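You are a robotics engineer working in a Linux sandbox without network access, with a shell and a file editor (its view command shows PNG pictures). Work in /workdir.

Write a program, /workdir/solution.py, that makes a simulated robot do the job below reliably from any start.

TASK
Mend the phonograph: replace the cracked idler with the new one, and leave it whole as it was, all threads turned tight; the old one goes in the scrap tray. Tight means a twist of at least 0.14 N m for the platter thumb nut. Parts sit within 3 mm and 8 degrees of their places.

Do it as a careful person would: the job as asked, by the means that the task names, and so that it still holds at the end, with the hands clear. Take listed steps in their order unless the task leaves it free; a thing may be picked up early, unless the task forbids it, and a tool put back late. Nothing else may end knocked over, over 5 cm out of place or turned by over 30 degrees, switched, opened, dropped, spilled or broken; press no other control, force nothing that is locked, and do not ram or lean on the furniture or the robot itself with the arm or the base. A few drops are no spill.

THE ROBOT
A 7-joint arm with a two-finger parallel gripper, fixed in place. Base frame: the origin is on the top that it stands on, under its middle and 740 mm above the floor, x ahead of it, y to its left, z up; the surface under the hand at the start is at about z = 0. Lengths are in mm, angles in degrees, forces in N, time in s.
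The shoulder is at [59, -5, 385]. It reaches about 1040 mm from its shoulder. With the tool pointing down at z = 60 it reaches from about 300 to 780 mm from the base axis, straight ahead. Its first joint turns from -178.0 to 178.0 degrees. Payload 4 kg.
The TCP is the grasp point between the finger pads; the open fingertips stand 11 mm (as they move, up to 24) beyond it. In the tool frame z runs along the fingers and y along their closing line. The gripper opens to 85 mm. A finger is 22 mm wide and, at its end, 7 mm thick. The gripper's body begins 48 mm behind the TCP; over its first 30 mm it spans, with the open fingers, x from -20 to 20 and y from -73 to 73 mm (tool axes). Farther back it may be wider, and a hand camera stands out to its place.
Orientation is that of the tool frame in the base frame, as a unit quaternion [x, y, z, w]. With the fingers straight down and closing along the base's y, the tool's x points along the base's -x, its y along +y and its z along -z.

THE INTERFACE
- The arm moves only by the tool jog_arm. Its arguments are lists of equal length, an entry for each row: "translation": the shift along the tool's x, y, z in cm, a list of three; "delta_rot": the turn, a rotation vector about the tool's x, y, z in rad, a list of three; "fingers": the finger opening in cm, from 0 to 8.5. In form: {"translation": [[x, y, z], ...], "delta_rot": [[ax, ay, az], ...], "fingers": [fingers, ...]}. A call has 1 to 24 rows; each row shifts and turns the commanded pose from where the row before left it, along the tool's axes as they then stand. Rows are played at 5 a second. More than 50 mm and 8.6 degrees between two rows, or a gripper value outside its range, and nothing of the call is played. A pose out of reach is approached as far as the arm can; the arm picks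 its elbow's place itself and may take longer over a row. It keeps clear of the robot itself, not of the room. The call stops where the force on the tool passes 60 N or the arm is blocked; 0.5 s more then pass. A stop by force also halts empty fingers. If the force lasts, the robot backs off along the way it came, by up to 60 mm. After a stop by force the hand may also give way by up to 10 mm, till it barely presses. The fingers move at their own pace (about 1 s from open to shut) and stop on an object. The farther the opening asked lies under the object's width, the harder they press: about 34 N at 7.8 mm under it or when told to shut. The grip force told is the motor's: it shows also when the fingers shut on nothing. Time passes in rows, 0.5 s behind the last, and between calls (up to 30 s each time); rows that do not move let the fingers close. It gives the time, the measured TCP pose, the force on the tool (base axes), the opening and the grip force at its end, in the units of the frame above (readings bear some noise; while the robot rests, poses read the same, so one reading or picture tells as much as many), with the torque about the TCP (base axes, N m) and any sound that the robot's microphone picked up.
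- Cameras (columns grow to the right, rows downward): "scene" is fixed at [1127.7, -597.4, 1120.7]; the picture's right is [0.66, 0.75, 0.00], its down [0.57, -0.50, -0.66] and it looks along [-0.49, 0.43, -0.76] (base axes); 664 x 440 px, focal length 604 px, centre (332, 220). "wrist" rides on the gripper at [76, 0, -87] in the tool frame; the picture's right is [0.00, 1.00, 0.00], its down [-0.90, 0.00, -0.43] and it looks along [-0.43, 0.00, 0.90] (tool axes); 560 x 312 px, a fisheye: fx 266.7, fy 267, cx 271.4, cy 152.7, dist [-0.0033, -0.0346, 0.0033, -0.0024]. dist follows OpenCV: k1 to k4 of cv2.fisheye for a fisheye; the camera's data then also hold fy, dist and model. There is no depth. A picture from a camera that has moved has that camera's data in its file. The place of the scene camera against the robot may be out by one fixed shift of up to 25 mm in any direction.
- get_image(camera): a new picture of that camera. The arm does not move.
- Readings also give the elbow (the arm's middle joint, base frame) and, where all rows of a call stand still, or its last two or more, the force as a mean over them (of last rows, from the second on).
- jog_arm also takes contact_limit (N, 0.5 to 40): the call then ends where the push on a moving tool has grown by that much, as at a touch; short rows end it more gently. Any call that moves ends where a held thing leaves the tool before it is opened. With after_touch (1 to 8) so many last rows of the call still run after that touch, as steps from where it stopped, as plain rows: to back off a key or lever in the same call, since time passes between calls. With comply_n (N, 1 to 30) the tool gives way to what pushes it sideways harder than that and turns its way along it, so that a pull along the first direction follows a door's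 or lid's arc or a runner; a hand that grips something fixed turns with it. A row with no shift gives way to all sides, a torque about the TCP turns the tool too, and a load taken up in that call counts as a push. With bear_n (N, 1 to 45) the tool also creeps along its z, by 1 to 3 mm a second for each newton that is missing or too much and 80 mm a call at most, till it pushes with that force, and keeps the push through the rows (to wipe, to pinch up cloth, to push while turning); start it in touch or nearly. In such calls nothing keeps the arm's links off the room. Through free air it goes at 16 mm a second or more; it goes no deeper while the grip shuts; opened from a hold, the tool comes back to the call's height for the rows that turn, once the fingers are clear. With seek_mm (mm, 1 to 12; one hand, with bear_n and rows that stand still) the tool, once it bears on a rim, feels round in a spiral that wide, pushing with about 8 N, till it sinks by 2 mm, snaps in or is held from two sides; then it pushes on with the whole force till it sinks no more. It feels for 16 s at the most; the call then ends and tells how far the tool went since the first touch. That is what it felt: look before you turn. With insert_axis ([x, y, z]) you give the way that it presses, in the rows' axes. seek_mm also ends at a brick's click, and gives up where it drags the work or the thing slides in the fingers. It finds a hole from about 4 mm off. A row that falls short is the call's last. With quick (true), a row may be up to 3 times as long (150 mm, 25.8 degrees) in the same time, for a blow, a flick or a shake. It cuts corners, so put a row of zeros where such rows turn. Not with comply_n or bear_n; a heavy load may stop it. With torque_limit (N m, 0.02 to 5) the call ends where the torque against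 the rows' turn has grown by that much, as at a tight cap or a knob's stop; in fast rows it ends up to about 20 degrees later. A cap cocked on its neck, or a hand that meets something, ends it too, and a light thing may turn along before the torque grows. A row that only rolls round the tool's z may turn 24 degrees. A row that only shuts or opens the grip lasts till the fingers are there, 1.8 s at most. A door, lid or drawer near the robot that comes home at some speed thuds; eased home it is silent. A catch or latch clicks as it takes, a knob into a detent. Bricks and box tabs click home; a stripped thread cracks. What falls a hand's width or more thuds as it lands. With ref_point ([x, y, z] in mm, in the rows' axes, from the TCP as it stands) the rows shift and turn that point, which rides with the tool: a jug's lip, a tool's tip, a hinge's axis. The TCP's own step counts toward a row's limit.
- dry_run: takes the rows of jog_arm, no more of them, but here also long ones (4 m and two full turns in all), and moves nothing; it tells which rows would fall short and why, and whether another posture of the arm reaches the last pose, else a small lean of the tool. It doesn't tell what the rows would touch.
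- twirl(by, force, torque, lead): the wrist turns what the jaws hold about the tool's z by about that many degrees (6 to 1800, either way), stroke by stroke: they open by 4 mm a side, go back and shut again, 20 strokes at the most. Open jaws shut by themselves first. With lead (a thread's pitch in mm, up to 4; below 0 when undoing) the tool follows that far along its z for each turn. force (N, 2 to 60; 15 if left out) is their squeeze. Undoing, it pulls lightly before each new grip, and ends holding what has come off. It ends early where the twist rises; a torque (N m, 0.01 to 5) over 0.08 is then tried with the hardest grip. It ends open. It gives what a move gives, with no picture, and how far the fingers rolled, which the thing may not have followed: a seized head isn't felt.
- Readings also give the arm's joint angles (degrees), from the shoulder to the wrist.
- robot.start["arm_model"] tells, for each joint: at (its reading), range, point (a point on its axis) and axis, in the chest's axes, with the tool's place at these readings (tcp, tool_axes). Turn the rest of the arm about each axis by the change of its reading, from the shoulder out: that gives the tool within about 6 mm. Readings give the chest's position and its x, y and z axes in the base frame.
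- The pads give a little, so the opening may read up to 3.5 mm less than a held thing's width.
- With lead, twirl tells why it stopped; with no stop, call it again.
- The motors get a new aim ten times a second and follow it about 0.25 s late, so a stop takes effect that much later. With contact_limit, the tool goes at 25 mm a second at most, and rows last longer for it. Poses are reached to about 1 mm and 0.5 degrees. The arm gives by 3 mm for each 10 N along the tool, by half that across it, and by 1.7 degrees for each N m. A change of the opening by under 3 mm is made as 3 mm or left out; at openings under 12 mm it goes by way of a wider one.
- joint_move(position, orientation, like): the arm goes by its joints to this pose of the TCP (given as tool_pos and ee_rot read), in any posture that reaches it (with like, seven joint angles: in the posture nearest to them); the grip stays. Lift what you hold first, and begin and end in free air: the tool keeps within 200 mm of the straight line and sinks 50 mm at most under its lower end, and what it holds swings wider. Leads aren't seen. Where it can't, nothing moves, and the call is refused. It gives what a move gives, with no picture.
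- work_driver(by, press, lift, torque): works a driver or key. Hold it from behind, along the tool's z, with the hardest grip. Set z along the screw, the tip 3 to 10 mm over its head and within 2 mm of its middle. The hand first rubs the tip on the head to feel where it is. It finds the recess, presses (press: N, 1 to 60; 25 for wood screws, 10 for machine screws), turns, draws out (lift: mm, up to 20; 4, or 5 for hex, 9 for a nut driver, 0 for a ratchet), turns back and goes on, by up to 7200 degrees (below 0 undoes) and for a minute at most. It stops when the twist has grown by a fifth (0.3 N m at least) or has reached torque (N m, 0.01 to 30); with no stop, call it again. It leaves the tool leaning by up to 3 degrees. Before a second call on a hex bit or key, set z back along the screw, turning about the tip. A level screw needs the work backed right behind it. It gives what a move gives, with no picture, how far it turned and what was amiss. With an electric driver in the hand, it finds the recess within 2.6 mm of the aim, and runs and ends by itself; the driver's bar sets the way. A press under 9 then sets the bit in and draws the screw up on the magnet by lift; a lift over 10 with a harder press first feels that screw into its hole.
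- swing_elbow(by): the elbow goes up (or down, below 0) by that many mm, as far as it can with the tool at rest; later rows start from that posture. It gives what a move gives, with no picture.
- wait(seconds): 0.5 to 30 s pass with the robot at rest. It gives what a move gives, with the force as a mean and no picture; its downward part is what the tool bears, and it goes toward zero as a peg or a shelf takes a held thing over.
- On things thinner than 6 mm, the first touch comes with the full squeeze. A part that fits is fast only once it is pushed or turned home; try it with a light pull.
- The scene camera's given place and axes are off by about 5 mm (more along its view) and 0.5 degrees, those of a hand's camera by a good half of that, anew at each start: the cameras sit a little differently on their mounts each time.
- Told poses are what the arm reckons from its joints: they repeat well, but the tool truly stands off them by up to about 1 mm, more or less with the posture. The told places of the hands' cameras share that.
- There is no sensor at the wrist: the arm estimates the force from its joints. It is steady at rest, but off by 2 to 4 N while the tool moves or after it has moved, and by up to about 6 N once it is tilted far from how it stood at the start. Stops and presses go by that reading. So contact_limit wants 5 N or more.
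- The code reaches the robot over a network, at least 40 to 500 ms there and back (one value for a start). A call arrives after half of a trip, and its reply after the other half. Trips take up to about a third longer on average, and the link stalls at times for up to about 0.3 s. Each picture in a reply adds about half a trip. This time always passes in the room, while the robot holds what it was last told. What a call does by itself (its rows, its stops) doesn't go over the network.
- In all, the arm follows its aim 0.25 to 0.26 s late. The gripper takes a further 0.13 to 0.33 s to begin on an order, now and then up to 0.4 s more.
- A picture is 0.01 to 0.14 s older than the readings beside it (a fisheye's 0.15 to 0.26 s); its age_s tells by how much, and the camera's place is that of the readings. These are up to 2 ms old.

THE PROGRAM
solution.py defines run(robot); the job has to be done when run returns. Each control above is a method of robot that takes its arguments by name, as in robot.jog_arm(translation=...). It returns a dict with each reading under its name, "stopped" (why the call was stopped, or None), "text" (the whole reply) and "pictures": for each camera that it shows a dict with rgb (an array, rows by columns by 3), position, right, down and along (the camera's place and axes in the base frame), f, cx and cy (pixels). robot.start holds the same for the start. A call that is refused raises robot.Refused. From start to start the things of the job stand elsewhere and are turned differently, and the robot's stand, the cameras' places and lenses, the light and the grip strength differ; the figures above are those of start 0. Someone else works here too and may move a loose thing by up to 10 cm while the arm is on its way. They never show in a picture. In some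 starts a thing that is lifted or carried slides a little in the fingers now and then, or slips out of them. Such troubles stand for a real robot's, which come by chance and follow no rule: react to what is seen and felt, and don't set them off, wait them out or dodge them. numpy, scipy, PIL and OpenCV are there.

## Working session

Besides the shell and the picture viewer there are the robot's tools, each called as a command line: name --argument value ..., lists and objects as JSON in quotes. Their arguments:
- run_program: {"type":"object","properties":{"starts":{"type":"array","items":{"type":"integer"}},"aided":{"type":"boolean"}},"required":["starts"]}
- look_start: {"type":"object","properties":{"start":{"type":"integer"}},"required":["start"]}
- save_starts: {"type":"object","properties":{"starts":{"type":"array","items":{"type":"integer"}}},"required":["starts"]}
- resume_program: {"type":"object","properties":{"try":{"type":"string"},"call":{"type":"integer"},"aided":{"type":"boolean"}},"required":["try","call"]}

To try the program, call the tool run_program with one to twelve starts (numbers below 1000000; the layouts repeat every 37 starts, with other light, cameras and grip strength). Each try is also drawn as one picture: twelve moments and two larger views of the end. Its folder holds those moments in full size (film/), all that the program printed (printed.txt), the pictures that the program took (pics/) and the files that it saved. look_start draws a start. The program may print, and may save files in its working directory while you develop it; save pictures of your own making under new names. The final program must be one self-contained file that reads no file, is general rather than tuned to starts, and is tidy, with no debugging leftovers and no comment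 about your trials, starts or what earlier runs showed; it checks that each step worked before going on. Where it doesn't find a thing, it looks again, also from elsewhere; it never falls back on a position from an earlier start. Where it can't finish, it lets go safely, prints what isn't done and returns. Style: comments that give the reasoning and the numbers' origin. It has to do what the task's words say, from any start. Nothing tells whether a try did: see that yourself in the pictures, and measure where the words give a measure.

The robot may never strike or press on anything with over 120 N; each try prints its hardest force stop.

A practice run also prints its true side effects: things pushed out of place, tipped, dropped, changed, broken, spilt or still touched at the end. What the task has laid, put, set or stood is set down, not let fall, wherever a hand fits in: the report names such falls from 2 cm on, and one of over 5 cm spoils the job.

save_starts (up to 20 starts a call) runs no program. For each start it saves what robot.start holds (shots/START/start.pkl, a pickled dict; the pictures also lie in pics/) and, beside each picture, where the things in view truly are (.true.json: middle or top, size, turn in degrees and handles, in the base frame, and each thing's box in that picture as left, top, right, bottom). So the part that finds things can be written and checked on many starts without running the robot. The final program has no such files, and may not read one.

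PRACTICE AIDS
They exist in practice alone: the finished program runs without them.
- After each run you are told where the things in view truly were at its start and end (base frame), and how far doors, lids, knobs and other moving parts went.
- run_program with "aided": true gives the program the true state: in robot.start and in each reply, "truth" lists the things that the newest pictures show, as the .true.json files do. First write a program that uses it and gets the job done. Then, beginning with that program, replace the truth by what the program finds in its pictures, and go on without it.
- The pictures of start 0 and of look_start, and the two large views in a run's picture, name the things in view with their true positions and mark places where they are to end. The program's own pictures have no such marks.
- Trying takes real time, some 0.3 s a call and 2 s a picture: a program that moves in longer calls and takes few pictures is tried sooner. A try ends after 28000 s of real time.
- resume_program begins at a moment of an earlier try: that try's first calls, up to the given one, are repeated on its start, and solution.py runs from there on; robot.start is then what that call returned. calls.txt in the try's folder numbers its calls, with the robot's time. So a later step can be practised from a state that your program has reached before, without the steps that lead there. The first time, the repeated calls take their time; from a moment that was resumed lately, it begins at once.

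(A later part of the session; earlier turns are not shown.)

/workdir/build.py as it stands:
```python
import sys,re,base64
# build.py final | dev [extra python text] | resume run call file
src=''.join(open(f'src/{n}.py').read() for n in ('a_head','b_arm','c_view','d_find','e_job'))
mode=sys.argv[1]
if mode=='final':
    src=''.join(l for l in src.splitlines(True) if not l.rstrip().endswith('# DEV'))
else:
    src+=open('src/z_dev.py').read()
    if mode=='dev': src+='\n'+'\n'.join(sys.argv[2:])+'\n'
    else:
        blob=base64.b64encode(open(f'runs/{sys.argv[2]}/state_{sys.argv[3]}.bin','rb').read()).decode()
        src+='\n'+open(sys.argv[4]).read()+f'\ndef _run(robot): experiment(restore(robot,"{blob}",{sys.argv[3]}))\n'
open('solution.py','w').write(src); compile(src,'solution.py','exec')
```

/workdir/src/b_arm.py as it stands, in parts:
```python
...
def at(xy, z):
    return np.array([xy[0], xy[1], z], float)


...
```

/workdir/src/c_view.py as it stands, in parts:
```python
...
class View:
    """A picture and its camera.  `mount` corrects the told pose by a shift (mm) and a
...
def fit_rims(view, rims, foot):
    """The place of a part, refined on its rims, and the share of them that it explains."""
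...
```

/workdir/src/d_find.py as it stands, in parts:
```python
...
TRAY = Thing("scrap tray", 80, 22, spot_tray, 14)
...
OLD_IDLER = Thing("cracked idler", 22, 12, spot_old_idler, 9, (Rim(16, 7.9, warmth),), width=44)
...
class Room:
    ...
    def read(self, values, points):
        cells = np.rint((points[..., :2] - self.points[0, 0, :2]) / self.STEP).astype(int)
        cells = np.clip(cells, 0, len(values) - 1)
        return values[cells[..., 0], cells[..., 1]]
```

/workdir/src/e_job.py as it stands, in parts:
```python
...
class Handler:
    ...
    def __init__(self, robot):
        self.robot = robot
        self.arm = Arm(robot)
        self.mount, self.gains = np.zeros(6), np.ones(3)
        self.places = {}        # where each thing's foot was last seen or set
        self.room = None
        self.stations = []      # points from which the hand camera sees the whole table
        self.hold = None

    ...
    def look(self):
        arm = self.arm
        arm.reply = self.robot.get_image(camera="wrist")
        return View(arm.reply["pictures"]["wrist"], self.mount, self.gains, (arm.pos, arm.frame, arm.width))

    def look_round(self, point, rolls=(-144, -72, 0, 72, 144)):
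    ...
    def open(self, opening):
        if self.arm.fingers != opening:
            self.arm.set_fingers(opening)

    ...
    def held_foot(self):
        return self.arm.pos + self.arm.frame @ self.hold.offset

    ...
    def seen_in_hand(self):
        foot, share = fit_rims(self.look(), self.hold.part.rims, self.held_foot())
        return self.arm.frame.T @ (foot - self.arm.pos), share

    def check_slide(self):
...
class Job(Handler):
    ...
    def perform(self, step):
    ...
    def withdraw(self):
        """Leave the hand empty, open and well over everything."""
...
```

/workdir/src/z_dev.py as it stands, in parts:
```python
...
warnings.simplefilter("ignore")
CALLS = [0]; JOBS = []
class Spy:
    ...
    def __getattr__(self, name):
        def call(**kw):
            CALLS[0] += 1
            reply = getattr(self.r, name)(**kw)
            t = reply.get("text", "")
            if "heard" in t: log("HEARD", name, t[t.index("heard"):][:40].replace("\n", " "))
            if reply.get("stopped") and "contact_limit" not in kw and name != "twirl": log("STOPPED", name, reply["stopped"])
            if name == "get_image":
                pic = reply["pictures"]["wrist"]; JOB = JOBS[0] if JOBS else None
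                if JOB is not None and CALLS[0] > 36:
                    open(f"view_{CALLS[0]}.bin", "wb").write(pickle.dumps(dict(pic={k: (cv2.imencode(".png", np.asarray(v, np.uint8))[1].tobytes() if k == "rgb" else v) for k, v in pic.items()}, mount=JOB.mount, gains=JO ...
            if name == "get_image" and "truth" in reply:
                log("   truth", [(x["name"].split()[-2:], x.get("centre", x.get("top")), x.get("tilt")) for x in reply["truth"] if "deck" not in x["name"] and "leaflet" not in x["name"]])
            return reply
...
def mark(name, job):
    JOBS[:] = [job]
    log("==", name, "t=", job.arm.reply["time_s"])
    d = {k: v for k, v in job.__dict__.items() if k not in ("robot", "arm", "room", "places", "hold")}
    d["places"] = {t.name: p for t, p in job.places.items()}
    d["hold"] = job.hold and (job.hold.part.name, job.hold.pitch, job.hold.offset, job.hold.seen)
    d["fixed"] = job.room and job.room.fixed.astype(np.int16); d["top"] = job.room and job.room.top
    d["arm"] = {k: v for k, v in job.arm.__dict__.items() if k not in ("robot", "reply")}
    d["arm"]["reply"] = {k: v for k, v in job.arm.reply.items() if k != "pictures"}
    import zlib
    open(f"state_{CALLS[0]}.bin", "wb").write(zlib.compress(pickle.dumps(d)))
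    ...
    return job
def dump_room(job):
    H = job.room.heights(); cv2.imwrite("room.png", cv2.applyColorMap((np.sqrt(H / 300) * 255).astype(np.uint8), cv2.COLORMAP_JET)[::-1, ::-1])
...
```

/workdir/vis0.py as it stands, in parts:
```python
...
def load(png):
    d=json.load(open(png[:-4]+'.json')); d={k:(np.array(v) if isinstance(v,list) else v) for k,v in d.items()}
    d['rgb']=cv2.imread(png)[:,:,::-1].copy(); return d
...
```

```bash
cd /workdir && python - <<'EOF'
s=open('src/e_job.py').read()
s=s.replace('''        arm = self.arm
        arm.reply = self.robot.get_image(camera="wrist")
        return View(arm.reply["pictures"]["wrist"], self.mount, self.gains, (arm.pos, arm.frame, arm.width))
''','''        """A picture of the hand camera.  The hand's pose is taken from the camera's,
        which is read after the arm has settled."""
        view = View(self.robot.get_image(camera="wrist")["pictures"]["wrist"], self.mount, self.gains)
        frame = view.told_axes.T @ self.eye_axes
        view.hand = (view.told_position - frame @ self.eye_place, frame, self.arm.width)
        keep(self, view)  # DEV
        return view
''')
s=s.replace('''        self.mount, self.gains = np.zeros(6), np.ones(3)
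''','''        eye = View(robot.start["pictures"]["wrist"])
        self.eye_place = (eye.told_position - self.arm.pos) @ self.arm.frame
        self.eye_axes = eye.told_axes @ self.arm.frame
        self.mount, self.gains = np.zeros(6), np.ones(3)
''')
s=s.replace('''        foot, share = fit_rims(self.look(), self.hold.part.rims, self.held_foot())
        return self.arm.frame.T @ (foot - self.arm.pos), share
''','''        view = self.look()
        tcp, frame, _ = view.hand
        foot, share = fit_rims(view, self.hold.part.rims, tcp + frame @ self.hold.offset)
        return (foot - tcp) @ frame, share
''')
open('src/e_job.py','w').write(s)
s=open('src/z_dev.py').read()
a=s.index('            if name == "get_image":\n'); b=s.index('            if name == "get_image" and "truth"')
s=s[:a]+'            TRUTH[:] = [reply.get("truth")]\n'+s[b:]
s=s.replace("JOBS = []","TRUTH = [None]").replace("    JOBS[:] = [job]\n","")
s=s.replace("def dump_room",'''def keep(job, view):
    open(f"view_{CALLS[0]}.bin", "wb").write(pickle.dumps(dict(pic={k: (cv2.imencode(".png", np.asarray(v, np.uint8))[1].tobytes() if k == "rgb" else v) for k, v in view.lens.items()}, mount=job.mount, gains=job.gains, hand=view.hand, truth=TRUTH[0], hold=job.hold and (job.hold.part.name, job.hold.pitch, job.hold.offset), places={t.name: p for t, p in job.places.items()})))
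def dump_room''')
open('src/z_dev.py','w').write(s)
EOF
python - <<'EOF'
import pickle,numpy as np
from scipy.spatial.transform import Rotation as Rot
for s in (0,1,10,31):
    st=pickle.load(open(f'/workdir/shots/{s}/start.pkl','rb')); p=st['pictures']['wrist']; F=Rot.from_quat(st['ee_rot']).as_matrix()
    pl=(np.array(p['position'])-st['tool_pos'])@F; A=np.array([p['right'],p['down'],p['along']])@F
    print(s,pl.round(2),A.round(4).tolist())
    if s==10: open('/workdir/eye10.py','w').write(f"job.eye_place=np.array({pl.tolist()}); job.eye_axes=np.array({A.tolist()})")
EOF
cat > exp.py <<EOF
def experiment(job):
    $(cat eye10.py)
    job.places[OLD_IDLER]=at(job.places[TRAY],0)
    for step in (job.fit_cap, job.fit_platter, job.start_nut, job.tighten_nut):
        mark(step.__name__, job); print(step.__name__, job.perform(step))
    job.withdraw(); job.look()
EOF
python build.py resume 019_start10 195 exp.py
```

```text
0 [ 76.6   0.  -87.4] [[0.0003, 1.0, 0.0001], [-0.9028, 0.0003, -0.4301], [-0.4301, 0.0001, 0.9028]]
1 [ 76.18  -0.32 -87.45] [[-0.0007, 1.0, -0.0005], [-0.902, -0.0008, -0.4316], [-0.4316, 0.0002, 0.902]]
10 [ 76.5  -0.1 -87.5] [[-0.0019, 1.0, 0.0025], [-0.902, -0.0007, -0.4318], [-0.4318, -0.0031, 0.902]]
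31 [ 76.2    0.28 -87.3 ] [[-0.0008, 1.0, 0.0015], [-0.9028, -0.0002, -0.4301], [-0.4301, -0.0016, 0.9028]]
```

resume_program --try "019_start10" --call 195 --aided true

```text
start 10: the program ran to its end; ended at 1354 s after 442 calls; force stops 0; side effects: none; picture: runs/021_start10/film.png
truly, at the start (base frame, mm): phonograph deck middle [712.0, -11.0, 61.0], turned 138.0 degrees; new idler middle [341.0, 183.0, 6.0], turned -93.0 degrees; phonograph platter middle [734.0, -31.0, 87.0], turned 138.0 degrees; platter thumb nut middle [734.0, -31.0, 120.0], turned 138.0 degrees; scrap tray top [403.0, 21.0, 4.0], turned 2.0 degrees; phonograph leaflet middle [477.0, -316.0, 133.0], turned -176.0 degrees; scrap tray middle [403.0, 21.0, 11.0], turned 2.0 degrees
truly, at the end (base frame, mm): phonograph deck middle [693.0, -10.0, 61.0], turned 134.0 degrees; new idler middle [771.0, -22.0, 69.0], turned -31.0 degrees; phonograph platter middle [683.0, -100.0, 94.0], turned 130.0 degrees; idler cap middle [771.0, -22.0, 81.0], turned 136.0 degrees; platter thumb nut middle [829.0, -210.0, 14.0], turned -163.0 degrees; cracked idler middle [398.0, 37.0, 10.0], turned 33.0 degrees; scrap tray top [402.0, 23.0, 4.0], turned 3.0 degrees; scrap tray middle [402.0, 23.0, 11.0], turned 3.0 degrees; phonograph leaflet middle [477.0, -316.0, 133.0], turned -176.0 degrees
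fit_cap True
Trouble: a move fell short: stopped in row 18: the held thing left the tool; the commanded pose is now the measured one
Trouble: the platter is not to be seen
Trouble: a move fell short: stopped in row 7: the arm was blocked (forearm on something outside); the commanded pose is now the measured one
Trouble: the platter is not to be seen
Trouble: the platter is not to be seen
Trouble: the platter is not to be seen
Trouble: the platter is not to be seen
fit_platter False
Trouble: the fingers missed the thumb nut
Trouble: the thumb nut does not go on
Trouble: the thumb nut does not go on
Trouble: the thumb nut does not go on
Trouble: the thumb nut does not go on
Trouble: the thumb nut does not go on
Trouble: the thumb nut slid in the fingers
start_nut False
Trouble: the fingers missed the thumb nut
Trouble: the fingers missed the thumb nut
Trouble: the fingers missed the thumb nut
Trouble: the fingers missed the thumb nut
Trouble: the fingers missed the thumb nut
Trouble: the fingers missed the thumb nut
Trouble: the fingers missed the thumb nut
tighten_nut False
```

```bash
cd /workdir && ls && ls runs | tail -20 && grep -v truth runs/021_start10/log.txt | sed 's/stopped in row.*/STOP/' | cut -c1-220
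```

```text
build.py
cal1.py
col2.py
dev.py
dk1.py
ex1.py
exp.py
eye10.py
lib0.py
mm.py
mont.py
pics
plot.py
rim1.py
rm1.py
runs
shots
solution.py
src
start0
t1.py
t2.py
t3.py
t4.py
t5.py
t6.py
t7.py
t8.py
tab.py
v
vis0.py
zoom.py
015_start31
015_start5
015_start9
016_start0
016_start10
017_start10
018_start0
018_start1
018_start10
018_start19
018_start3
018_start31
019_start0
019_start1
019_start10
019_start19
019_start3
019_start31
020_start10
021_start10
195 == fit_cap t= 435.2
198 best cap 0.49 [783.9, 140.62, 0.0]
209 best cap 0.47 [778.4, 139.62, 0.0]
220 best cap 0.84 [780.4, 138.5, 0.0]
222 measure cap [784.45, 143.9, 0.0] 0.8 last [780.4, 138.5, 0.0] tcp [776.7, 136.0, 81.9] [2.9, 79.5, -33.4, 29.7, 32.3, 71.6, 22.2]
224 grip cap [783.7, 143.6, 27.9] 15.9 [0.3, -2.0, 0.7] 31.1
227 == fit cap t= 507.2
229 lower cap [791.06, -19.62, 76.5] [-4.0, -0.5, 5.3] 15.9 None
234 top [791.07, -19.39, 87.66] [-0.8, -2.1, 0.4] STOP
235 strain [789.6, -20.1, 111.7] [-1.7, -2.3, 2.5] 0.0
236 strain [789.6, -20.1, 111.7] [-2.3, -2.3, 3.8] 0.0
237 strain [789.6, -20.1, 111.6] [-3.9, -2.2, 6.2] 0.0
238 strain [789.6, -20.1, 111.5] [-4.6, -2.2, 7.8] 0.0
239 strain [789.4, -20.1, 111.3] [-3.5, -2.7, 7.9] 0.0
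240 strain [789.4, -20.2, 111.1] [-4.2, -2.7, 10.4] 0.0
241 strain [789.4, -20.3, 111.0] [-5.0, -2.8, 11.8] 0.0
242 strain [789.5, -20.4, 110.8] [-5.7, -2.7, 13.0] 0.0
243 strain [789.3, -20.4, 110.5] [-4.3, -2.3, 14.4] 0.0
244 HEARD jog_arm heard: snap
244 strain [789.0, -20.4, 110.0] [-5.2, -2.5, 15.3] 0.0
247 top [792.37, -19.89, 86.76] [-0.6, -1.9, -0.2] STOP
249 == fit_platter t= 538.4
252 measure platter [520.19, -115.33, 0.0] 1.0 last [520.16, -115.28, 0.0] tcp [519.8, -115.2, 113.2] [-27.0, 47.3, -20.5, 100.2, 26.0, 37.3, -22.6]
254 grip platter [520.3, -115.4, 57.8] 37.7 [-0.2, -1.6, 1.0] 30.8
257 STOPPED jog_arm STOP
257 TROUBLE a move fell short: STOP
257 == trouble t= 558.3
271 best platter 0.64 [422.71, 36.42, 0.0]
274 best platter 0.49 [414.71, -7.58, 0.0]
285 best platter 0.46 [396.71, -5.58, 0.0]
296 best platter 0.56 [417.9, 42.0, 0.0]
307 best platter 0.58 [401.9, 38.0, 0.0]
307 TROUBLE the platter is not to be seen
307 == trouble t= 657.8
321 best platter 0.51 [417.9, 22.0, 0.0]
322 STOPPED jog_arm STOP
322 TROUBLE a move fell short: STOP
322 == trouble t= 687.9
336 best platter 0.51 [413.9, 18.0, 0.0]
347 best platter 0.59 [393.9, 34.0, 0.0]
347 TROUBLE the platter is not to be seen
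347 == trouble t= 732.9
360 best platter 0.52 [413.9, 18.0, 0.0]
371 best platter 0.58 [401.9, 38.0, 0.0]
371 TROUBLE the platter is not to be seen
371 == trouble t= 778.7
384 best platter 0.51 [413.9, 18.0, 0.0]
395 best platter 0.6 [393.9, 38.0, 0.0]
395 TROUBLE the platter is not to be seen
395 == trouble t= 824.5
408 best platter 0.52 [413.9, 18.0, 0.0]
419 best platter 0.58 [389.9, 30.0, 0.0]
419 TROUBLE the platter is not to be seen
419 == trouble t= 869.7
420 == start_nut t= 869.7
423 measure thumb nut [535.99, 114.78, 0.0] 0.89 last [535.5, 115.32, 0.0] tcp [534.6, 115.2, 81.0] [30.2, 52.1, 26.6, 98.6, -35.0, 38.1, 134.5]
425 grip thumb nut [535.7, 114.7, 25.9] 0.0 [-0.4, -0.6, 0.4] 24.2
425 TROUBLE the fingers missed the thumb nut
425 == trouble t= 884.1
431 best thumb nut 0.79 [503.99, 153.28, 0.0]
431 measure thumb nut [502.52, 155.27, 0.0] 0.88 last [535.99, 114.78, 0.0] tcp [535.3, 114.4, 80.7] [30.1, 52.2, 26.6, 98.5, -35.0, 38.1, 134.7]
433 measure thumb nut [502.58, 155.79, 0.0] 0.8 last [502.52, 155.27, 0.0] tcp [502.9, 155.3, 80.8] [48.9, 57.7, 48.3, 103.6, -58.7, 47.7, 49.0]
435 grip thumb nut [502.7, 155.3, 25.9] 28.1 [-1.3, 0.0, -0.5] 30.7
439 in hand [0.22, 0.41, 0.0] 0.84
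439 == fit thumb nut t= 910.1
441 lower thumb nut [735.15, -31.52, 128.6] [-0.9, -0.7, 1.1] 28.1 STOP
443 lower thumb nut [735.0, -33.04, 128.3] [-1.0, -1.7, 1.0] 28.1 STOP
445 lower thumb nut [736.65, -31.82, 128.1] [-1.1, -1.5, 0.9] 28.1 STOP
448 lower thumb nut [737.3, -32.74, 128.0] [-1.2, -2.1, 0.5] 27.8 STOP
451 lower thumb nut [737.35, -31.52, 128.1] [-2.3, -1.0, 1.6] 27.8 STOP
451 TROUBLE the thumb nut does not go on
451 == trouble t= 944.8
455 lower thumb nut [534.16, 114.63, 2.6] [-2.1, -1.8, 0.1] 27.8 STOP
459 measure thumb nut [534.58, 114.26, 0.0] 0.85 last [534.16, 114.63, 0.0] tcp [534.6, 114.4, 81.2] [28.5, 51.5, 24.0, 98.8, -32.1, 36.8, 132.3]
461 grip thumb nut [534.8, 114.3, 26.0] 27.4 [-0.4, -1.3, 0.0] 30.9
465 in hand [0.34, 0.24, -0.01] 0.76
465 == fit thumb nut t= 973.8
467 lower thumb nut [735.51, -32.58, 128.1] [-1.2, -0.7, -0.8] 27.8 STOP
469 lower thumb nut [734.69, -30.83, 128.6] [-1.0, -0.3, 0.4] 27.8 STOP
471 lower thumb nut [737.19, -33.13, 128.1] [-1.5, -0.5, 0.5] 27.8 STOP
474 lower thumb nut [736.91, -31.78, 128.2] [-1.3, -0.4, -0.3] 27.8 STOP
477 lower thumb nut [738.14, -32.25, 128.0] [-1.4, -2.1, 0.2] 27.8 STOP
477 TROUBLE the thumb nut does not go on
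477 == trouble t= 1008.5
481 lower thumb nut [534.3, 115.36, 0.7] [-0.3, -0.8, -0.7] 27.8 STOP
485 measure thumb nut [534.32, 115.72, 0.0] 0.84 last [534.3, 115.36, 0.0] tcp [534.0, 115.8, 81.4] [27.6, 51.0, 22.0, 99.1, -29.9, 35.5, 130.1]
487 grip thumb nut [534.0, 115.4, 26.2] 27.8 [0.0, -1.4, 0.3] 30.8
491 in hand [0.2, 0.31, 0.01] 0.73
491 == fit thumb nut t= 1038.1
493 lower thumb nut [736.29, -31.65, 128.1] [-0.1, -0.3, 0.4] 27.8 STOP
495 lower thumb nut [735.12, -31.84, 128.3] [-0.8, -0.8, 0.6] 27.8 STOP
497 lower thumb nut [735.95, -32.2, 128.2] [0.0, -1.2, 0.7] 27.8 STOP
500 lower thumb nut [737.25, -32.4, 128.1] [-0.5, -2.7, 0.2] 27.8 STOP
503 lower thumb nut [737.85, -32.0, 127.9] [-1.9, -2.4, 0.4] 27.8 STOP
503 TROUBLE the thumb nut does not go on
503 == trouble t= 1072.7
507 lower thumb nut [534.64, 115.91, 1.0] [-0.9, -1.3, 0.4] 27.8 STOP
511 measure thumb nut [534.84, 116.19, 0.0] 0.89 last [534.64, 115.91, 0.0] tcp [534.7, 115.6, 80.9] [26.1, 50.8, 19.5, 98.7, -26.3, 35.0, 127.0]
513 grip thumb nut [535.2, 116.0, 25.5] 27.8 [-1.0, -1.2, 1.0] 30.9
517 in hand [0.25, 0.27, 0.01] 0.8
517 == fit thumb nut t= 1101.9
519 lower thumb nut [734.99, -32.85, 128.3] [0.0, -1.1, -2.1] 27.8 STOP
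521 lower thumb nut [734.99, -31.85, 128.4] [-0.7, -1.3, 0.7] 27.8 STOP
523 lower thumb nut [737.19, -32.95, 128.2] [-1.4, -0.9, 0.4] 27.8 STOP
526 lower thumb nut [736.29, -31.45, 128.5] [0.2, -1.5, 0.9] 27.8 STOP
529 lower thumb nut [737.89, -31.85, 128.3] [-0.5, -0.7, 0.6] 27.8 STOP
529 TROUBLE the thumb nut does not go on
529 == trouble t= 1136.3
533 lower thumb nut [535.15, 116.24, 3.7] [-0.9, -0.5, -0.4] 27.8 STOP
537 measure thumb nut [535.15, 116.35, 0.0] 0.82 last [535.15, 116.24, 0.0] tcp [535.3, 116.3, 81.3] [24.5, 50.5, 16.8, 98.4, -22.6, 34.5, 124.1]
539 grip thumb nut [535.4, 116.2, 26.0] 27.8 [-1.3, -2.8, 1.9] 31.0
543 in hand [0.3, 0.17, 0.0] 0.74
543 == fit thumb nut t= 1165.0
545 lower thumb nut [735.89, -32.91, 128.2] [-1.1, -1.4, 1.0] 27.8 STOP
547 lower thumb nut [734.67, -32.36, 128.7] [-1.9, -1.0, 1.4] 27.8 STOP
549 lower thumb nut [736.97, -31.56, 128.4] [-1.3, -1.4, 0.7] 27.8 STOP
552 lower thumb nut [736.31, -32.4, 128.3] [-1.8, -1.4, 0.3] 27.8 STOP
555 lower thumb nut [738.06, -31.42, 128.1] [-0.9, -1.4, 0.8] 27.8 STOP
555 TROUBLE the thumb nut does not go on
555 == trouble t= 1199.9
559 lower thumb nut [535.94, 115.19, 1.2] [-1.4, -1.1, 0.3] 27.8 STOP
563 measure thumb nut [536.02, 115.41, 0.0] 0.84 last [535.94, 115.19, 0.0] tcp [536.5, 115.4, 80.5] [22.1, 50.3, 13.7, 98.2, -19.3, 33.7, 121.8]
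565 grip thumb nut [536.3, 115.1, 25.8] 27.4 [-0.4, -0.9, 0.6] 31.4
569 in hand [2.4, 0.28, 0.0] 0.79
569 TROUBLE the thumb nut slid in the fingers
569 == trouble t= 1229.0
570 == tighten_nut t= 1229.0
575 stroke [735.9, -30.5, 142.5] [3.1, -0.1, 2.1] 0.06 30.0 30.7 1241.9
579 TROUBLE the fingers missed the thumb nut
579 == trouble t= 1251.8
593 best thumb nut 1.0 [830.36, -213.73, 0.0]
597 TROUBLE the fingers missed the thumb nut
597 == trouble t= 1287.7
604 TROUBLE the fingers missed the thumb nut
604 == trouble t= 1299.5
611 TROUBLE the fingers missed the thumb nut
611 == trouble t= 1310.8
618 TROUBLE the fingers missed the thumb nut
618 == trouble t= 1322.2
625 TROUBLE the fingers missed the thumb nut
625 == trouble t= 1334.2
632 TROUBLE the fingers missed the thumb nut
632 == trouble t= 1345.7
```

```bash
cd /workdir && cat src/a_head.py src/b_arm.py src/c_view.py
```

```text
"""Replace the cracked idler of a phonograph."""

from dataclasses import dataclass

import cv2
import numpy as np
from scipy import ndimage, optimize
from scipy.spatial.transform import Rotation as Rot

OPEN = 85.0


class Trouble(Exception):
    """A step that did not work."""



class OutOfReach(Trouble):
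    pass

# ------------------------------------------------------------------- the arm

def unit(degrees):
    return np.array([np.cos(np.radians(degrees)), np.sin(np.radians(degrees))])


def bearing(v):
    return float(np.degrees(np.arctan2(v[1], v[0])))


def wrap(degrees):
    return (degrees + 180) % 360 - 180


def at(xy, z):
    return np.array([xy[0], xy[1], z], float)


def tool_frame(heading, pitch=0.0):
    """Fingers down, the camera on the side of `heading`.  `pitch` swings the
    fingertips to that side about the closing line, which stays level: a part
    taken at some pitch stays upright at any heading while the pitch is kept."""
    return Rot.from_euler("ZYX", [heading, -pitch, 180], degrees=True).as_matrix()


def split_frame(frame):
    """A tool frame as a heading and a lean (a level rotation vector)."""
    axis = np.cross([0, 0, -1.0], frame[:, 2])
    size = np.linalg.norm(axis)
    lean = axis * (np.arctan2(size, -frame[2, 2]) / max(size, 1e-9))
    return bearing(Rot.from_rotvec(-lean).apply(frame[:, 0])), lean


def tip_reach(opening):
    """How far the fingertips stand beyond the TCP, measured by touching the table."""
    return float(np.interp(opening, [0, 16, 28, 44, 60, 85], [24.2, 24.4, 23.7, 21.9, 18.9, 11]))


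class Arm:
    """Moves in the base frame.  Rows add to the commanded pose, not to the measured
    one (which scatters round it by 0.3 mm), so the commanded pose is kept here."""

    def __init__(self, robot):
        self.robot = robot
        self.reply = robot.start
        self.fingers = OPEN
        model = robot.start["arm_model"]
        joints = np.array(model["point"])
        self.shoulder = at(joints[0], joints[1][2]) + robot.start["chest position"]
        self.hand_length = np.linalg.norm(joints[5] - model["tcp"])
        upper, fore = np.linalg.norm(joints[3] - joints[1]), np.linalg.norm(joints[5] - joints[3])
        # Shoulder-to-wrist spans with the elbow 22 degrees from straight and 2 from folded.
        bends = np.radians([model["range"][3][1] - 2, 22])
        self.spans = np.sqrt(upper ** 2 + fore ** 2 + 2 * upper * fore * np.cos(bends))
        self.resync()

    pos = property(lambda self: np.array(self.reply["tool_pos"], float))
    frame = property(lambda self: Rot.from_quat(self.reply["ee_rot"]).as_matrix())
    force = property(lambda self: np.array(self.reply["wrist_force"], float))
    twist = property(lambda self: self.reply["moment"][2])
    width = property(lambda self: self.reply["grip_width"])

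    def resync(self):
        self.aim, self.aim_frame = self.pos, self.frame

    def outward(self, xy):
        return bearing(xy[:2] - self.shoulder[:2])

    def wrist_roll(self):
        """The heading counted from outward, on the same turn as the last joint."""
        last_joint = self.reply["joint angles"][6]
        return last_joint + wrap(split_frame(self.aim_frame)[0] - self.outward(self.aim) - last_joint)

    def reaches(self, point, heading, pitch):
        wrist = point - self.hand_length * tool_frame(heading, pitch)[:, 2]
        return self.spans[0] <= np.linalg.norm(wrist - self.shoulder) <= self.spans[1]

    def routine(self, name, **arguments):
        """Run one of the robot's own routines; it leaves the command at the tool."""
        self.reply = getattr(self.robot, name)(**arguments)
        self.resync()
        return self.reply

    def unfold(self, point, heading):
        """Go by the joints into the plain posture: elbow up, in the plane of the reach."""
        azimuth = self.outward(point)
        self.routine("joint_move", position=point.tolist(),
                     orientation=Rot.from_matrix(tool_frame(heading)).as_quat().tolist(),
                     like=[azimuth, 25, 0, 95, 0, 60, wrap(heading - azimuth)])

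    def follow(self, points, heading=None, pitch=0.0, step=40.0, rest=0, **options):
        """Go along a polyline while turning evenly to heading and pitch (no heading:
        keep the frame).  Returns False where the robot cut the move short."""
        points = np.vstack([self.aim, points])
        along = np.r_[0, np.cumsum(np.linalg.norm(np.diff(points, axis=0), axis=1))]
        first, lean = split_frame(self.aim_frame)
        turn, swing = 0.0, np.zeros(3)
        if heading is not None:
            # The last joint has +-175 degrees about "camera outward": turn the way
            # that keeps it in there, which is not always the shorter one.
            azimuth = self.outward(points[-1])
            turn = wrap(heading - azimuth) - self.wrist_roll() + wrap(azimuth - self.outward(points[0]))
            swing = split_frame(tool_frame(heading, pitch))[1] - lean
        # A row may turn 8.6 degrees at most.
        angle = abs(turn) + np.degrees(np.linalg.norm(swing))
        count = int(max(1, np.ceil(along[-1] / step), np.ceil(angle / 8)))
        shares = np.r_[np.linspace(0, 1, count + 1), np.ones(rest)]
        path = np.array([np.interp(shares * along[-1], along, c) for c in points.T]).T
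        frames = [Rot.from_rotvec(lean + s * swing).as_matrix() @ tool_frame(first + s * turn)
                  for s in shares]
        for begin in range(0, len(shares) - 1, 24):
            rows = range(begin, min(begin + 24, len(shares) - 1))
            self.reply = self.robot.jog_arm(
                translation=[(frames[i].T @ (path[i + 1] - path[i]) / 10).tolist() for i in rows],
                delta_rot=[Rot.from_matrix(frames[i].T @ frames[i + 1]).as_rotvec().tolist()
                           for i in rows],
                fingers=[self.fingers / 10] * len(rows), **options)
            if self.reply["stopped"] or "out of reach" in self.reply["text"]:
                self.resync()
                return False
        self.aim, self.aim_frame = path[-1], frames[-1]
        return True

    def move(self, points, heading=None, pitch=0.0, **options):
        """A move through free air.  There the measured pose tells of the commanded
        one, so part of the gap is booked against the command: this wears off the
        error that each resync brings in."""
        if not self.follow(points, heading, pitch, **options):
            raise Trouble(f"a move fell short: {self.reply['stopped'] or 'out of reach'}")
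        self.aim = self.aim + 0.4 * (self.pos - self.aim)
        gap = Rot.from_matrix(self.frame @ self.aim_frame.T).as_rotvec()
        self.aim_frame = Rot.from_rotvec(0.4 * gap).as_matrix() @ self.aim_frame

    def set_fingers(self, opening):
        self.fingers = opening
        self.follow(self.aim, rest=1)

    def roll_to(self, roll, step=20.0):
        """Turn the upright hand on the spot; such rows may be longer than others."""
        turn = np.radians(self.wrist_roll() - roll)
        count = int(abs(turn) / np.radians(step)) + 1
        for rows in np.array_split(range(count), count // 25 + 1):
            self.reply = self.robot.jog_arm(
                translation=[[0, 0, 0]] * len(rows), delta_rot=[[0, 0, turn / count]] * len(rows),
                fingers=[self.fingers / 10] * len(rows))
            if self.reply["stopped"]:
                self.resync()
                raise Trouble(f"a turn fell short: {self.reply['stopped']}")
        self.aim_frame = self.aim_frame @ Rot.from_euler("z", turn).as_matrix()


# ------------------------------------------------------------------ pictures

class View:
    """A picture and its camera.  `mount` corrects the told pose by a shift (mm) and a
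    turn (rad) in the camera's own axes, `gains` take out the colour cast, and `hand`
    (TCP, tool frame, opening) tells what the fingers hide."""

    def __init__(self, picture, mount=np.zeros(6), gains=np.ones(3), hand=None):
        self.lens, self.gains, self.hand = picture, gains, hand
        self.told_position = np.array(picture["position"], float)
        self.told_axes = np.array([picture[k] for k in ("right", "down", "along")], float)
        self.rgb = np.asarray(picture["rgb"], np.float32)
        self.set_mount(mount)

    def set_mount(self, mount):
        self.position = self.told_position + mount[:3] @ self.told_axes
        self.axes = Rot.from_rotvec(mount[3:]).as_matrix() @ self.told_axes

    def behind_fingers(self, points):
        """Whether a line of sight meets the palm, a finger (11 mm either side of the
        tool's middle) or the links that slope back from it.  The margins are 3 mm."""
        tcp, frame, opening = self.hand
        eye, rays = (self.position - tcp) @ frame, (points - self.position) @ frame
        hidden = np.zeros(points.shape[:-1], bool)
        for x in (11, 4, -4, -11):
            share = (x - eye[0]) / np.minimum(rays[..., 0], -1e-6)
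            aside = np.abs(eye[1] + share * rays[..., 1]) - opening / 2
            z = eye[2] + share * rays[..., 2]
            finger = (aside > -3) & (z < tip_reach(opening) + 3 - 1.2 * np.maximum(aside - 12, 0))
            hidden |= (share < 1) & (finger | (z < -35))
        return hidden

    def colours(self, points):
        """RGB at a 2-D array of base-frame points; NaN where they are out of sight."""
        lens = self.lens
        q = (points - self.position) @ self.axes.T
        off_axis = np.hypot(q[..., 0], q[..., 1]) + 1e-9
        angle = np.arctan2(off_axis, q[..., 2])
        if "dist" in lens:
            scale = angle * np.polyval([*lens["dist"][::-1], 1], angle ** 2) / off_axis
        else:
            scale = 1 / np.maximum(q[..., 2], 1e-6)
        # The told centre counts from a pixel's corner, the array from its middle.
        u = lens["f"] * scale * q[..., 0] + lens["cx"] - 0.5
        v = lens.get("fy", lens["f"]) * scale * q[..., 1] + lens["cy"] - 0.5
        rows, columns = self.rgb.shape[:2]
        # The fisheye's image circle ends 63 degrees off its axis.
        seen = (angle < np.radians(61)) & (u > 1) & (u < columns - 2) & (v > 1) & (v < rows - 2)
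        if self.hand:
            seen &= ~self.behind_fingers(points)
        rgb = cv2.remap(self.rgb, u.astype(np.float32), v.astype(np.float32), cv2.INTER_CUBIC)
        # A few grey levels are added so that grain in the dark does not pass for colour.
        return np.where(seen[..., None], np.maximum(rgb, 0) * self.gains + 5, np.nan)


def lightness(rgb):
    return np.log(rgb.mean(-1))


def darkness(rgb):
    return -lightness(rgb)


def warmth(rgb):
    """With the platter's mat taken as grey: table -0.3 to -0.5, steel and the black
    hand -0.15 to 0, the deck's plate 0.1, brass and the tray over 0.5."""
    return np.log(rgb[..., 0] / rgb[..., 2])


def redness(rgb):
    return np.log(rgb[..., 0] / rgb[..., 1])


def yellowness(rgb):
    """Over 0.3 for the tray, also where it glares; under 0.15 for wood and the plate."""
    return np.log(rgb[..., 1] ** 2 / (rgb[..., 0] * rgb[..., 2]))


def ramp(values, low, high):
    return np.clip((values - low) / (high - low), 0, 1)


def grid(centre, half, step, z):
    """Points of a level square round `centre`; the first index runs along x."""
    ticks = np.arange(-half, half + step / 2, step)
    x, y = np.meshgrid(centre[0] + ticks, centre[1] + ticks, indexing="ij")
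    return np.stack([x, y, np.full_like(x, z, float)], -1)


def ring_mean(values, inner, outer, step):
    """The mean over a ring round each cell; NaN where under 60 % of it is in view."""
    reach = np.arange(-int(outer / step), int(outer / step) + 1) * step
    radius = np.hypot(*np.meshgrid(reach, reach))
    ring = ((radius >= inner) & (radius <= outer)).astype(np.float32)
    total, share = (cv2.filter2D(v.astype(np.float32), -1, ring / ring.sum(),
                                 borderType=cv2.BORDER_CONSTANT)
                    for v in (np.nan_to_num(values), np.isfinite(values)))
    return np.where(share > 0.6, total / np.maximum(share, 0.6), np.nan)


@dataclass(frozen=True)
class Rim:
    """A level circle on a part, across which `feature` falls going outward.  It shows
    between the angles `arc`, counted either way from the side that faces the camera."""
    radius: float
    height: float
    feature: object
    arc: tuple = (0, 180)

    def edges(self, view, foot, window):
        """Outward normals, and how far along each the steepest fall lies (NaN: none)."""
        angles = np.arange(-178, 180, 4)
        angles = angles[(abs(angles) >= self.arc[0]) & (abs(angles) <= self.arc[1])]
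        normals = unit(angles + bearing(view.position - foot)).T
        normals = np.c_[normals, np.zeros(len(angles))]
        offsets, step = np.linspace(-window, window, 41, retstep=True)
        points = foot + [0, 0, self.height] + normals[:, None] * (self.radius + offsets)[:, None]
        profile = self.feature(view.colours(points))
        seen = np.isfinite(profile).all(1)
        if not seen.any():
            return normals[seen], np.zeros(0)
        fall = -ndimage.gaussian_filter1d(profile[seen], max(1, 0.5 / step), order=1, mode="nearest")
        peak = fall.argmax(1)
        inner = np.clip(peak, 1, 39)
        before, top, after = (fall[np.arange(len(fall)), inner + k] for k in (-1, 0, 1))
        found = offsets[inner] + step * (before - after) / (2 * (before - 2 * top + after) - 1e-9)
        return normals[seen], np.where((peak == inner) & (top > 0.03 * step), found, np.nan)


def fit_rims(view, rims, foot):
    """The place of a part, refined on its rims, and the share of them that it explains."""
    foot = np.array(foot, float)
    for window in (max(4.0, rims[0].radius / 7), 3.0, 2.0):
        normals, offsets = map(np.concatenate, zip(*(r.edges(view, foot, window) for r in rims)))
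        found = np.isfinite(offsets)
        if found.sum() < 20:
            return foot, 0.0
        # Blur moves an edge the same way all round, so a common growth is fitted too.
        model = np.c_[normals[found, :2], np.ones(found.sum())]
        fit = optimize.least_squares(lambda x: np.r_[model @ x - offsets[found], x[2]],
                                     np.zeros(3), loss="cauchy", f_scale=window / 8)
        foot[:2] += fit.x[:2]
    return foot, np.sum(np.abs(fit.fun[:-1]) < 0.5) / len(offsets)
```

```bash
cd /workdir && cat src/d_find.py
```

```text
# ----------------------------------------------------------------- the things
# Each spot_* function scores a level view for its thing: about 1 where the thing
# stands alone, under 0.5 elsewhere.  The radii are those of the things, with a gap
# where a slanting view shows their sides.

def off_table(rgb):
    return ramp(warmth(rgb), -0.28, -0.16)


def brass(rgb):
    return ramp(warmth(rgb), 0.15, 0.4)


def yellow(rgb):
    return ramp(yellowness(rgb), 0.17, 0.25) * ramp(warmth(rgb), 0.1, 0.2)


def spot_deck(rgb, step):
    """The platter's mat, an evenly dark disc on the cream plate, with the deck's red
    case round it; the robot's dark foot has no red near."""
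    light = lightness(rgb)
    mat = ring_mean(light, 45, 72, step)
    spread = np.sqrt(np.maximum(ring_mean(light ** 2, 45, 72, step) - mat ** 2, 0))
    red = ring_mean(ramp(redness(rgb), 0.3, 0.5), 90, 190, step)
    return ((ring_mean(light, 86, 100, step) - mat - 1.5 * spread) / 0.7
            + 0.5 * ramp(np.nan_to_num(red), 0, 0.02) - 0.25)


def spot_platter(rgb, step):
    return ring_mean(off_table(rgb), 40, 83, step) - ring_mean(off_table(rgb), 88, 108, step)


def spot_nut(rgb, step):
    return ring_mean(brass(rgb), 0, 11, step) - 1.5 * ring_mean(brass(rgb), 24, 32, step)


def spot_cap(rgb, step):
    return (ring_mean(off_table(rgb) - brass(rgb), 0, 6, step)
            - 1.5 * ring_mean(off_table(rgb), 15, 22, step))


def spot_new_idler(rgb, step):
    """Black and steel but for its bush, with a tyre darker than the table round it."""
    island = (ring_mean(off_table(rgb) - brass(rgb), 9, 19, step)
              - ring_mean(off_table(rgb), 32, 40, step))
    tyre = ring_mean(lightness(rgb), 30, 38, step) - ring_mean(lightness(rgb), 17, 23, step)
    return 0.65 * island + 0.35 * ramp(tyre, 0.1, 0.35)


def spot_old_idler(rgb, step):
    brown = ramp(redness(rgb), 0.06, 0.16) * (1 - yellow(rgb))
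    return ring_mean(brown, 10, 17, step) - ring_mean(brown, 28, 36, step)


def spot_tray(rgb, step):
    """A yellow 120 x 100 rectangle at any turn.  Cells out of sight count for nothing,
    so the edges that do show fix its place."""
    votes = np.nan_to_num(2 * yellow(rgb) - 1).astype(np.float32)
    cells = grid((0, 0), 80, step, 0)[..., :2]
    shapes = [ramp(60 - abs(cells @ unit(yaw)), -2, 2) * ramp(50 - abs(cells @ unit(yaw + 90)), -2, 2)
              for yaw in range(0, 180, 10)]
    covered = np.max([cv2.filter2D(votes, -1, s / s.sum()) for s in shapes], axis=0)
    return 1.1 * covered - 2 * ring_mean(np.nan_to_num(yellow(rgb)), 90, 105, step)


def sheen(rgb):
    """Sets bare steel off from the table whether it mirrors the sky or the hand."""
    return warmth(rgb) + 0.5 * lightness(rgb)


@dataclass(frozen=True)
class Thing:
    """Sizes in mm, measured in pictures and by touch.  Heights count from its foot."""
    name: str
    radius: float
    height: float
    spot: object
    level: float           # the height at which `spot` looks
    rims: tuple = ()
    width: float = 0.0     # where the fingers take it
    tips: float = 2.3      # how high the fingertips then stay


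MAT = Rim(79.5, 32, darkness, (0, 120))
DECK = Thing("deck", 175, 130, spot_deck, 95, (Rim(MAT.radius, 95, darkness, MAT.arc),))
TRAY = Thing("scrap tray", 80, 22, spot_tray, 14)
PLATTER = Thing("platter", 85, 48, spot_platter, 32, (MAT,), width=38, tips=34.5)
NUT = Thing("thumb nut", 14, 17, spot_nut, 14,
            (Rim(12.7, 14.8, warmth, (100, 180)), Rim(13.3, 0.5, warmth, (0, 80))), width=28)
CAP = Thing("cap", 8, 11, spot_cap, 10, (Rim(8, 10.3, sheen),), width=16)
NEW_IDLER = Thing("new idler", 22, 12, spot_new_idler, 9, (Rim(16.3, 9, lightness),), width=44)
OLD_IDLER = Thing("cracked idler", 22, 12, spot_old_idler, 9, (Rim(16, 7.9, warmth),), width=44)

# The height of each part's foot in the whole phonograph.
SEAT = {DECK: 0.0, PLATTER: 63.0, NUT: 111.0, OLD_IDLER: 63.0, NEW_IDLER: 63.0, CAP: 75.0}
# How much higher it stands when it is set on top of its pin.
ON_TOP = {PLATTER: 55.5, NUT: 11.0, OLD_IDLER: 19.5, NEW_IDLER: 19.5, CAP: 8.0}


def spot(view, thing, near, within, allowed=None):
    """The best score for a thing within that distance of `near`, and its foot there."""
    step = float(np.clip(thing.radius / 12, 1.5, 4))
    points = grid(near, within + thing.radius + 25, step, near[2] + thing.level)
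    score = np.nan_to_num(thing.spot(view.colours(points), step))
    score *= np.linalg.norm(points[..., :2] - near[:2], axis=-1) <= within
    if allowed:
        score *= allowed(points)
    score = ndimage.gaussian_filter(np.maximum(score, 0), 0.7)
    best = np.unravel_index(score.argmax(), score.shape)
    return score[best], at(points[best], near[2])


def grey_gains(view, spindle):
    """Gains that make the platter's mat grey."""
    points = grid(spindle, 70, 4, SEAT[PLATTER] + MAT.height)
    radius = np.linalg.norm(points[..., :2] - spindle[:2], axis=-1)
    mat = np.nanmedian(view.colours(points)[(radius > 45) & (radius < 70)], axis=0) - 5
    return view.gains * mat.mean() / mat


def calibrate(views, spindle):
    """Fit the hand camera's mount to the mat's edge as seen from several heights and
    sides.  Returns the mount, the spindle's place and the share of the edge that fits."""
    level = SEAT[PLATTER] + MAT.height
    # How far off the mount may be (mm, rad), the place (free) and the mat's radius.
    spread = np.r_[4, 4, 8, 0.008, 0.008, 0.008, 1e3, 1e3, 0.5]
    start = values = np.r_[np.zeros(6), spindle[:2], MAT.radius]
    for window in (14, 5, 2.5):
        foot, rays, looked = at(values[6:8], SEAT[PLATTER]), [], 0
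        for view in views:
            view.set_mount(values[:6])
            normals, offsets = MAT.edges(view, foot, window)
            edge = at(foot, level) + normals * (MAT.radius + offsets)[:, None]
            rays.append((edge[np.isfinite(offsets)] - view.position) @ view.axes.T)
            looked += len(offsets)

        def misfit(x):
            gaps = []
            for view, own in zip(views, rays):
                view.set_mount(x[:6])
                ways = own @ view.axes
                edge = view.position + ways * (level - view.position[2]) / ways[:, 2:]
                gaps.append(np.linalg.norm(edge[:, :2] - x[6:8], axis=1) - x[8])
            return np.concatenate([(x - start) / spread, *gaps])

        fit = optimize.least_squares(misfit, values, loss="soft_l1", f_scale=0.3,
                                     x_scale=np.minimum(spread, 4))
        values = fit.x
    return values[:6], values[6:8], np.sum(np.abs(fit.fun[9:]) < 1) / max(looked, 1)


class Room:
    """A height map of the table: bare top, low things, the deck, and all the rest,
    which counts as tall: the leaflet, the robot's foot, and what lies off the table."""

    STEP, LOW, TALL = 5.0, 22.0, 300.0

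    def __init__(self, views, places):
        self.places = places
        self.points = grid((400, 0), 900, self.STEP, 0)
        # One clear sight of the top is enough: in other views something may hide it.
        bare = np.any([cv2.blur((warmth(v.colours(self.points)) < -0.22) * 1.0, (3, 3)) > 0.6
                       for v in views], axis=0)
        # The deck is 280 x 210 with its middle 30 mm off the spindle.  It is turned the
        # way that leaves bare top round it and none within it.
        outside = min((self.beyond_deck(yaw) for yaw in range(0, 360, 4)),
                      key=lambda d: 2 * bare[d < 0].mean() - bare[(d > 25) & (d < 50)].mean())
        # Seen from aside, the deck hides up to 45 mm of the top round it.
        deck = (outside < 45) & ~bare
        rest = ~bare & ~deck
        if TRAY in places:
            rest &= self.distance(places[TRAY]) > TRAY.radius + 5
        tall = ndimage.minimum_filter(rest, 13, mode="nearest")
        tall = ndimage.binary_dilation(tall, np.ones((3, 3)), 10, rest)
        self.fixed = np.select([tall, deck, ~bare], [self.TALL, DECK.height, self.LOW], 0.0)
        self.top = (outside > 5) & ~ndimage.minimum_filter(tall, 5)

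    def on_table(self, points):
        return self.read(self.top, points)

    def block(self, place, radius):
        self.fixed = np.maximum(self.fixed, self.LOW * (self.distance(place) < radius))

    def beyond_deck(self, yaw):
        offsets = self.points[..., :2] - self.places[DECK][:2]
        return np.maximum(np.abs(offsets @ unit(yaw) - 30) - 140, np.abs(offsets @ unit(yaw + 90)) - 105)

    def distance(self, place):
        return np.linalg.norm(self.points[..., :2] - place[:2], axis=-1)

    def heights(self, without=None):
        """The map with the loose things at their present places, one of them left out."""
        heights = self.fixed.copy()
        if without in self.places:
            heights[(self.distance(self.places[without]) < without.radius + 12) & (heights <= self.LOW)] = 0
        for thing, foot in self.places.items():
            if thing not in (without, DECK):
                covered = self.distance(foot) < thing.radius
                heights[covered] = np.maximum(heights[covered], foot[2] + thing.height)
        return heights

    def clearance(self, above, without=None):
        """For each cell, the distance to the nearest thing higher than `above`."""
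        return ndimage.distance_transform_edt(self.heights(without) <= above) * self.STEP

    def read(self, values, points):
        cells = np.rint((points[..., :2] - self.points[0, 0, :2]) / self.STEP).astype(int)
        cells = np.clip(cells, 0, len(values) - 1)
        return values[cells[..., 0], cells[..., 1]]
```

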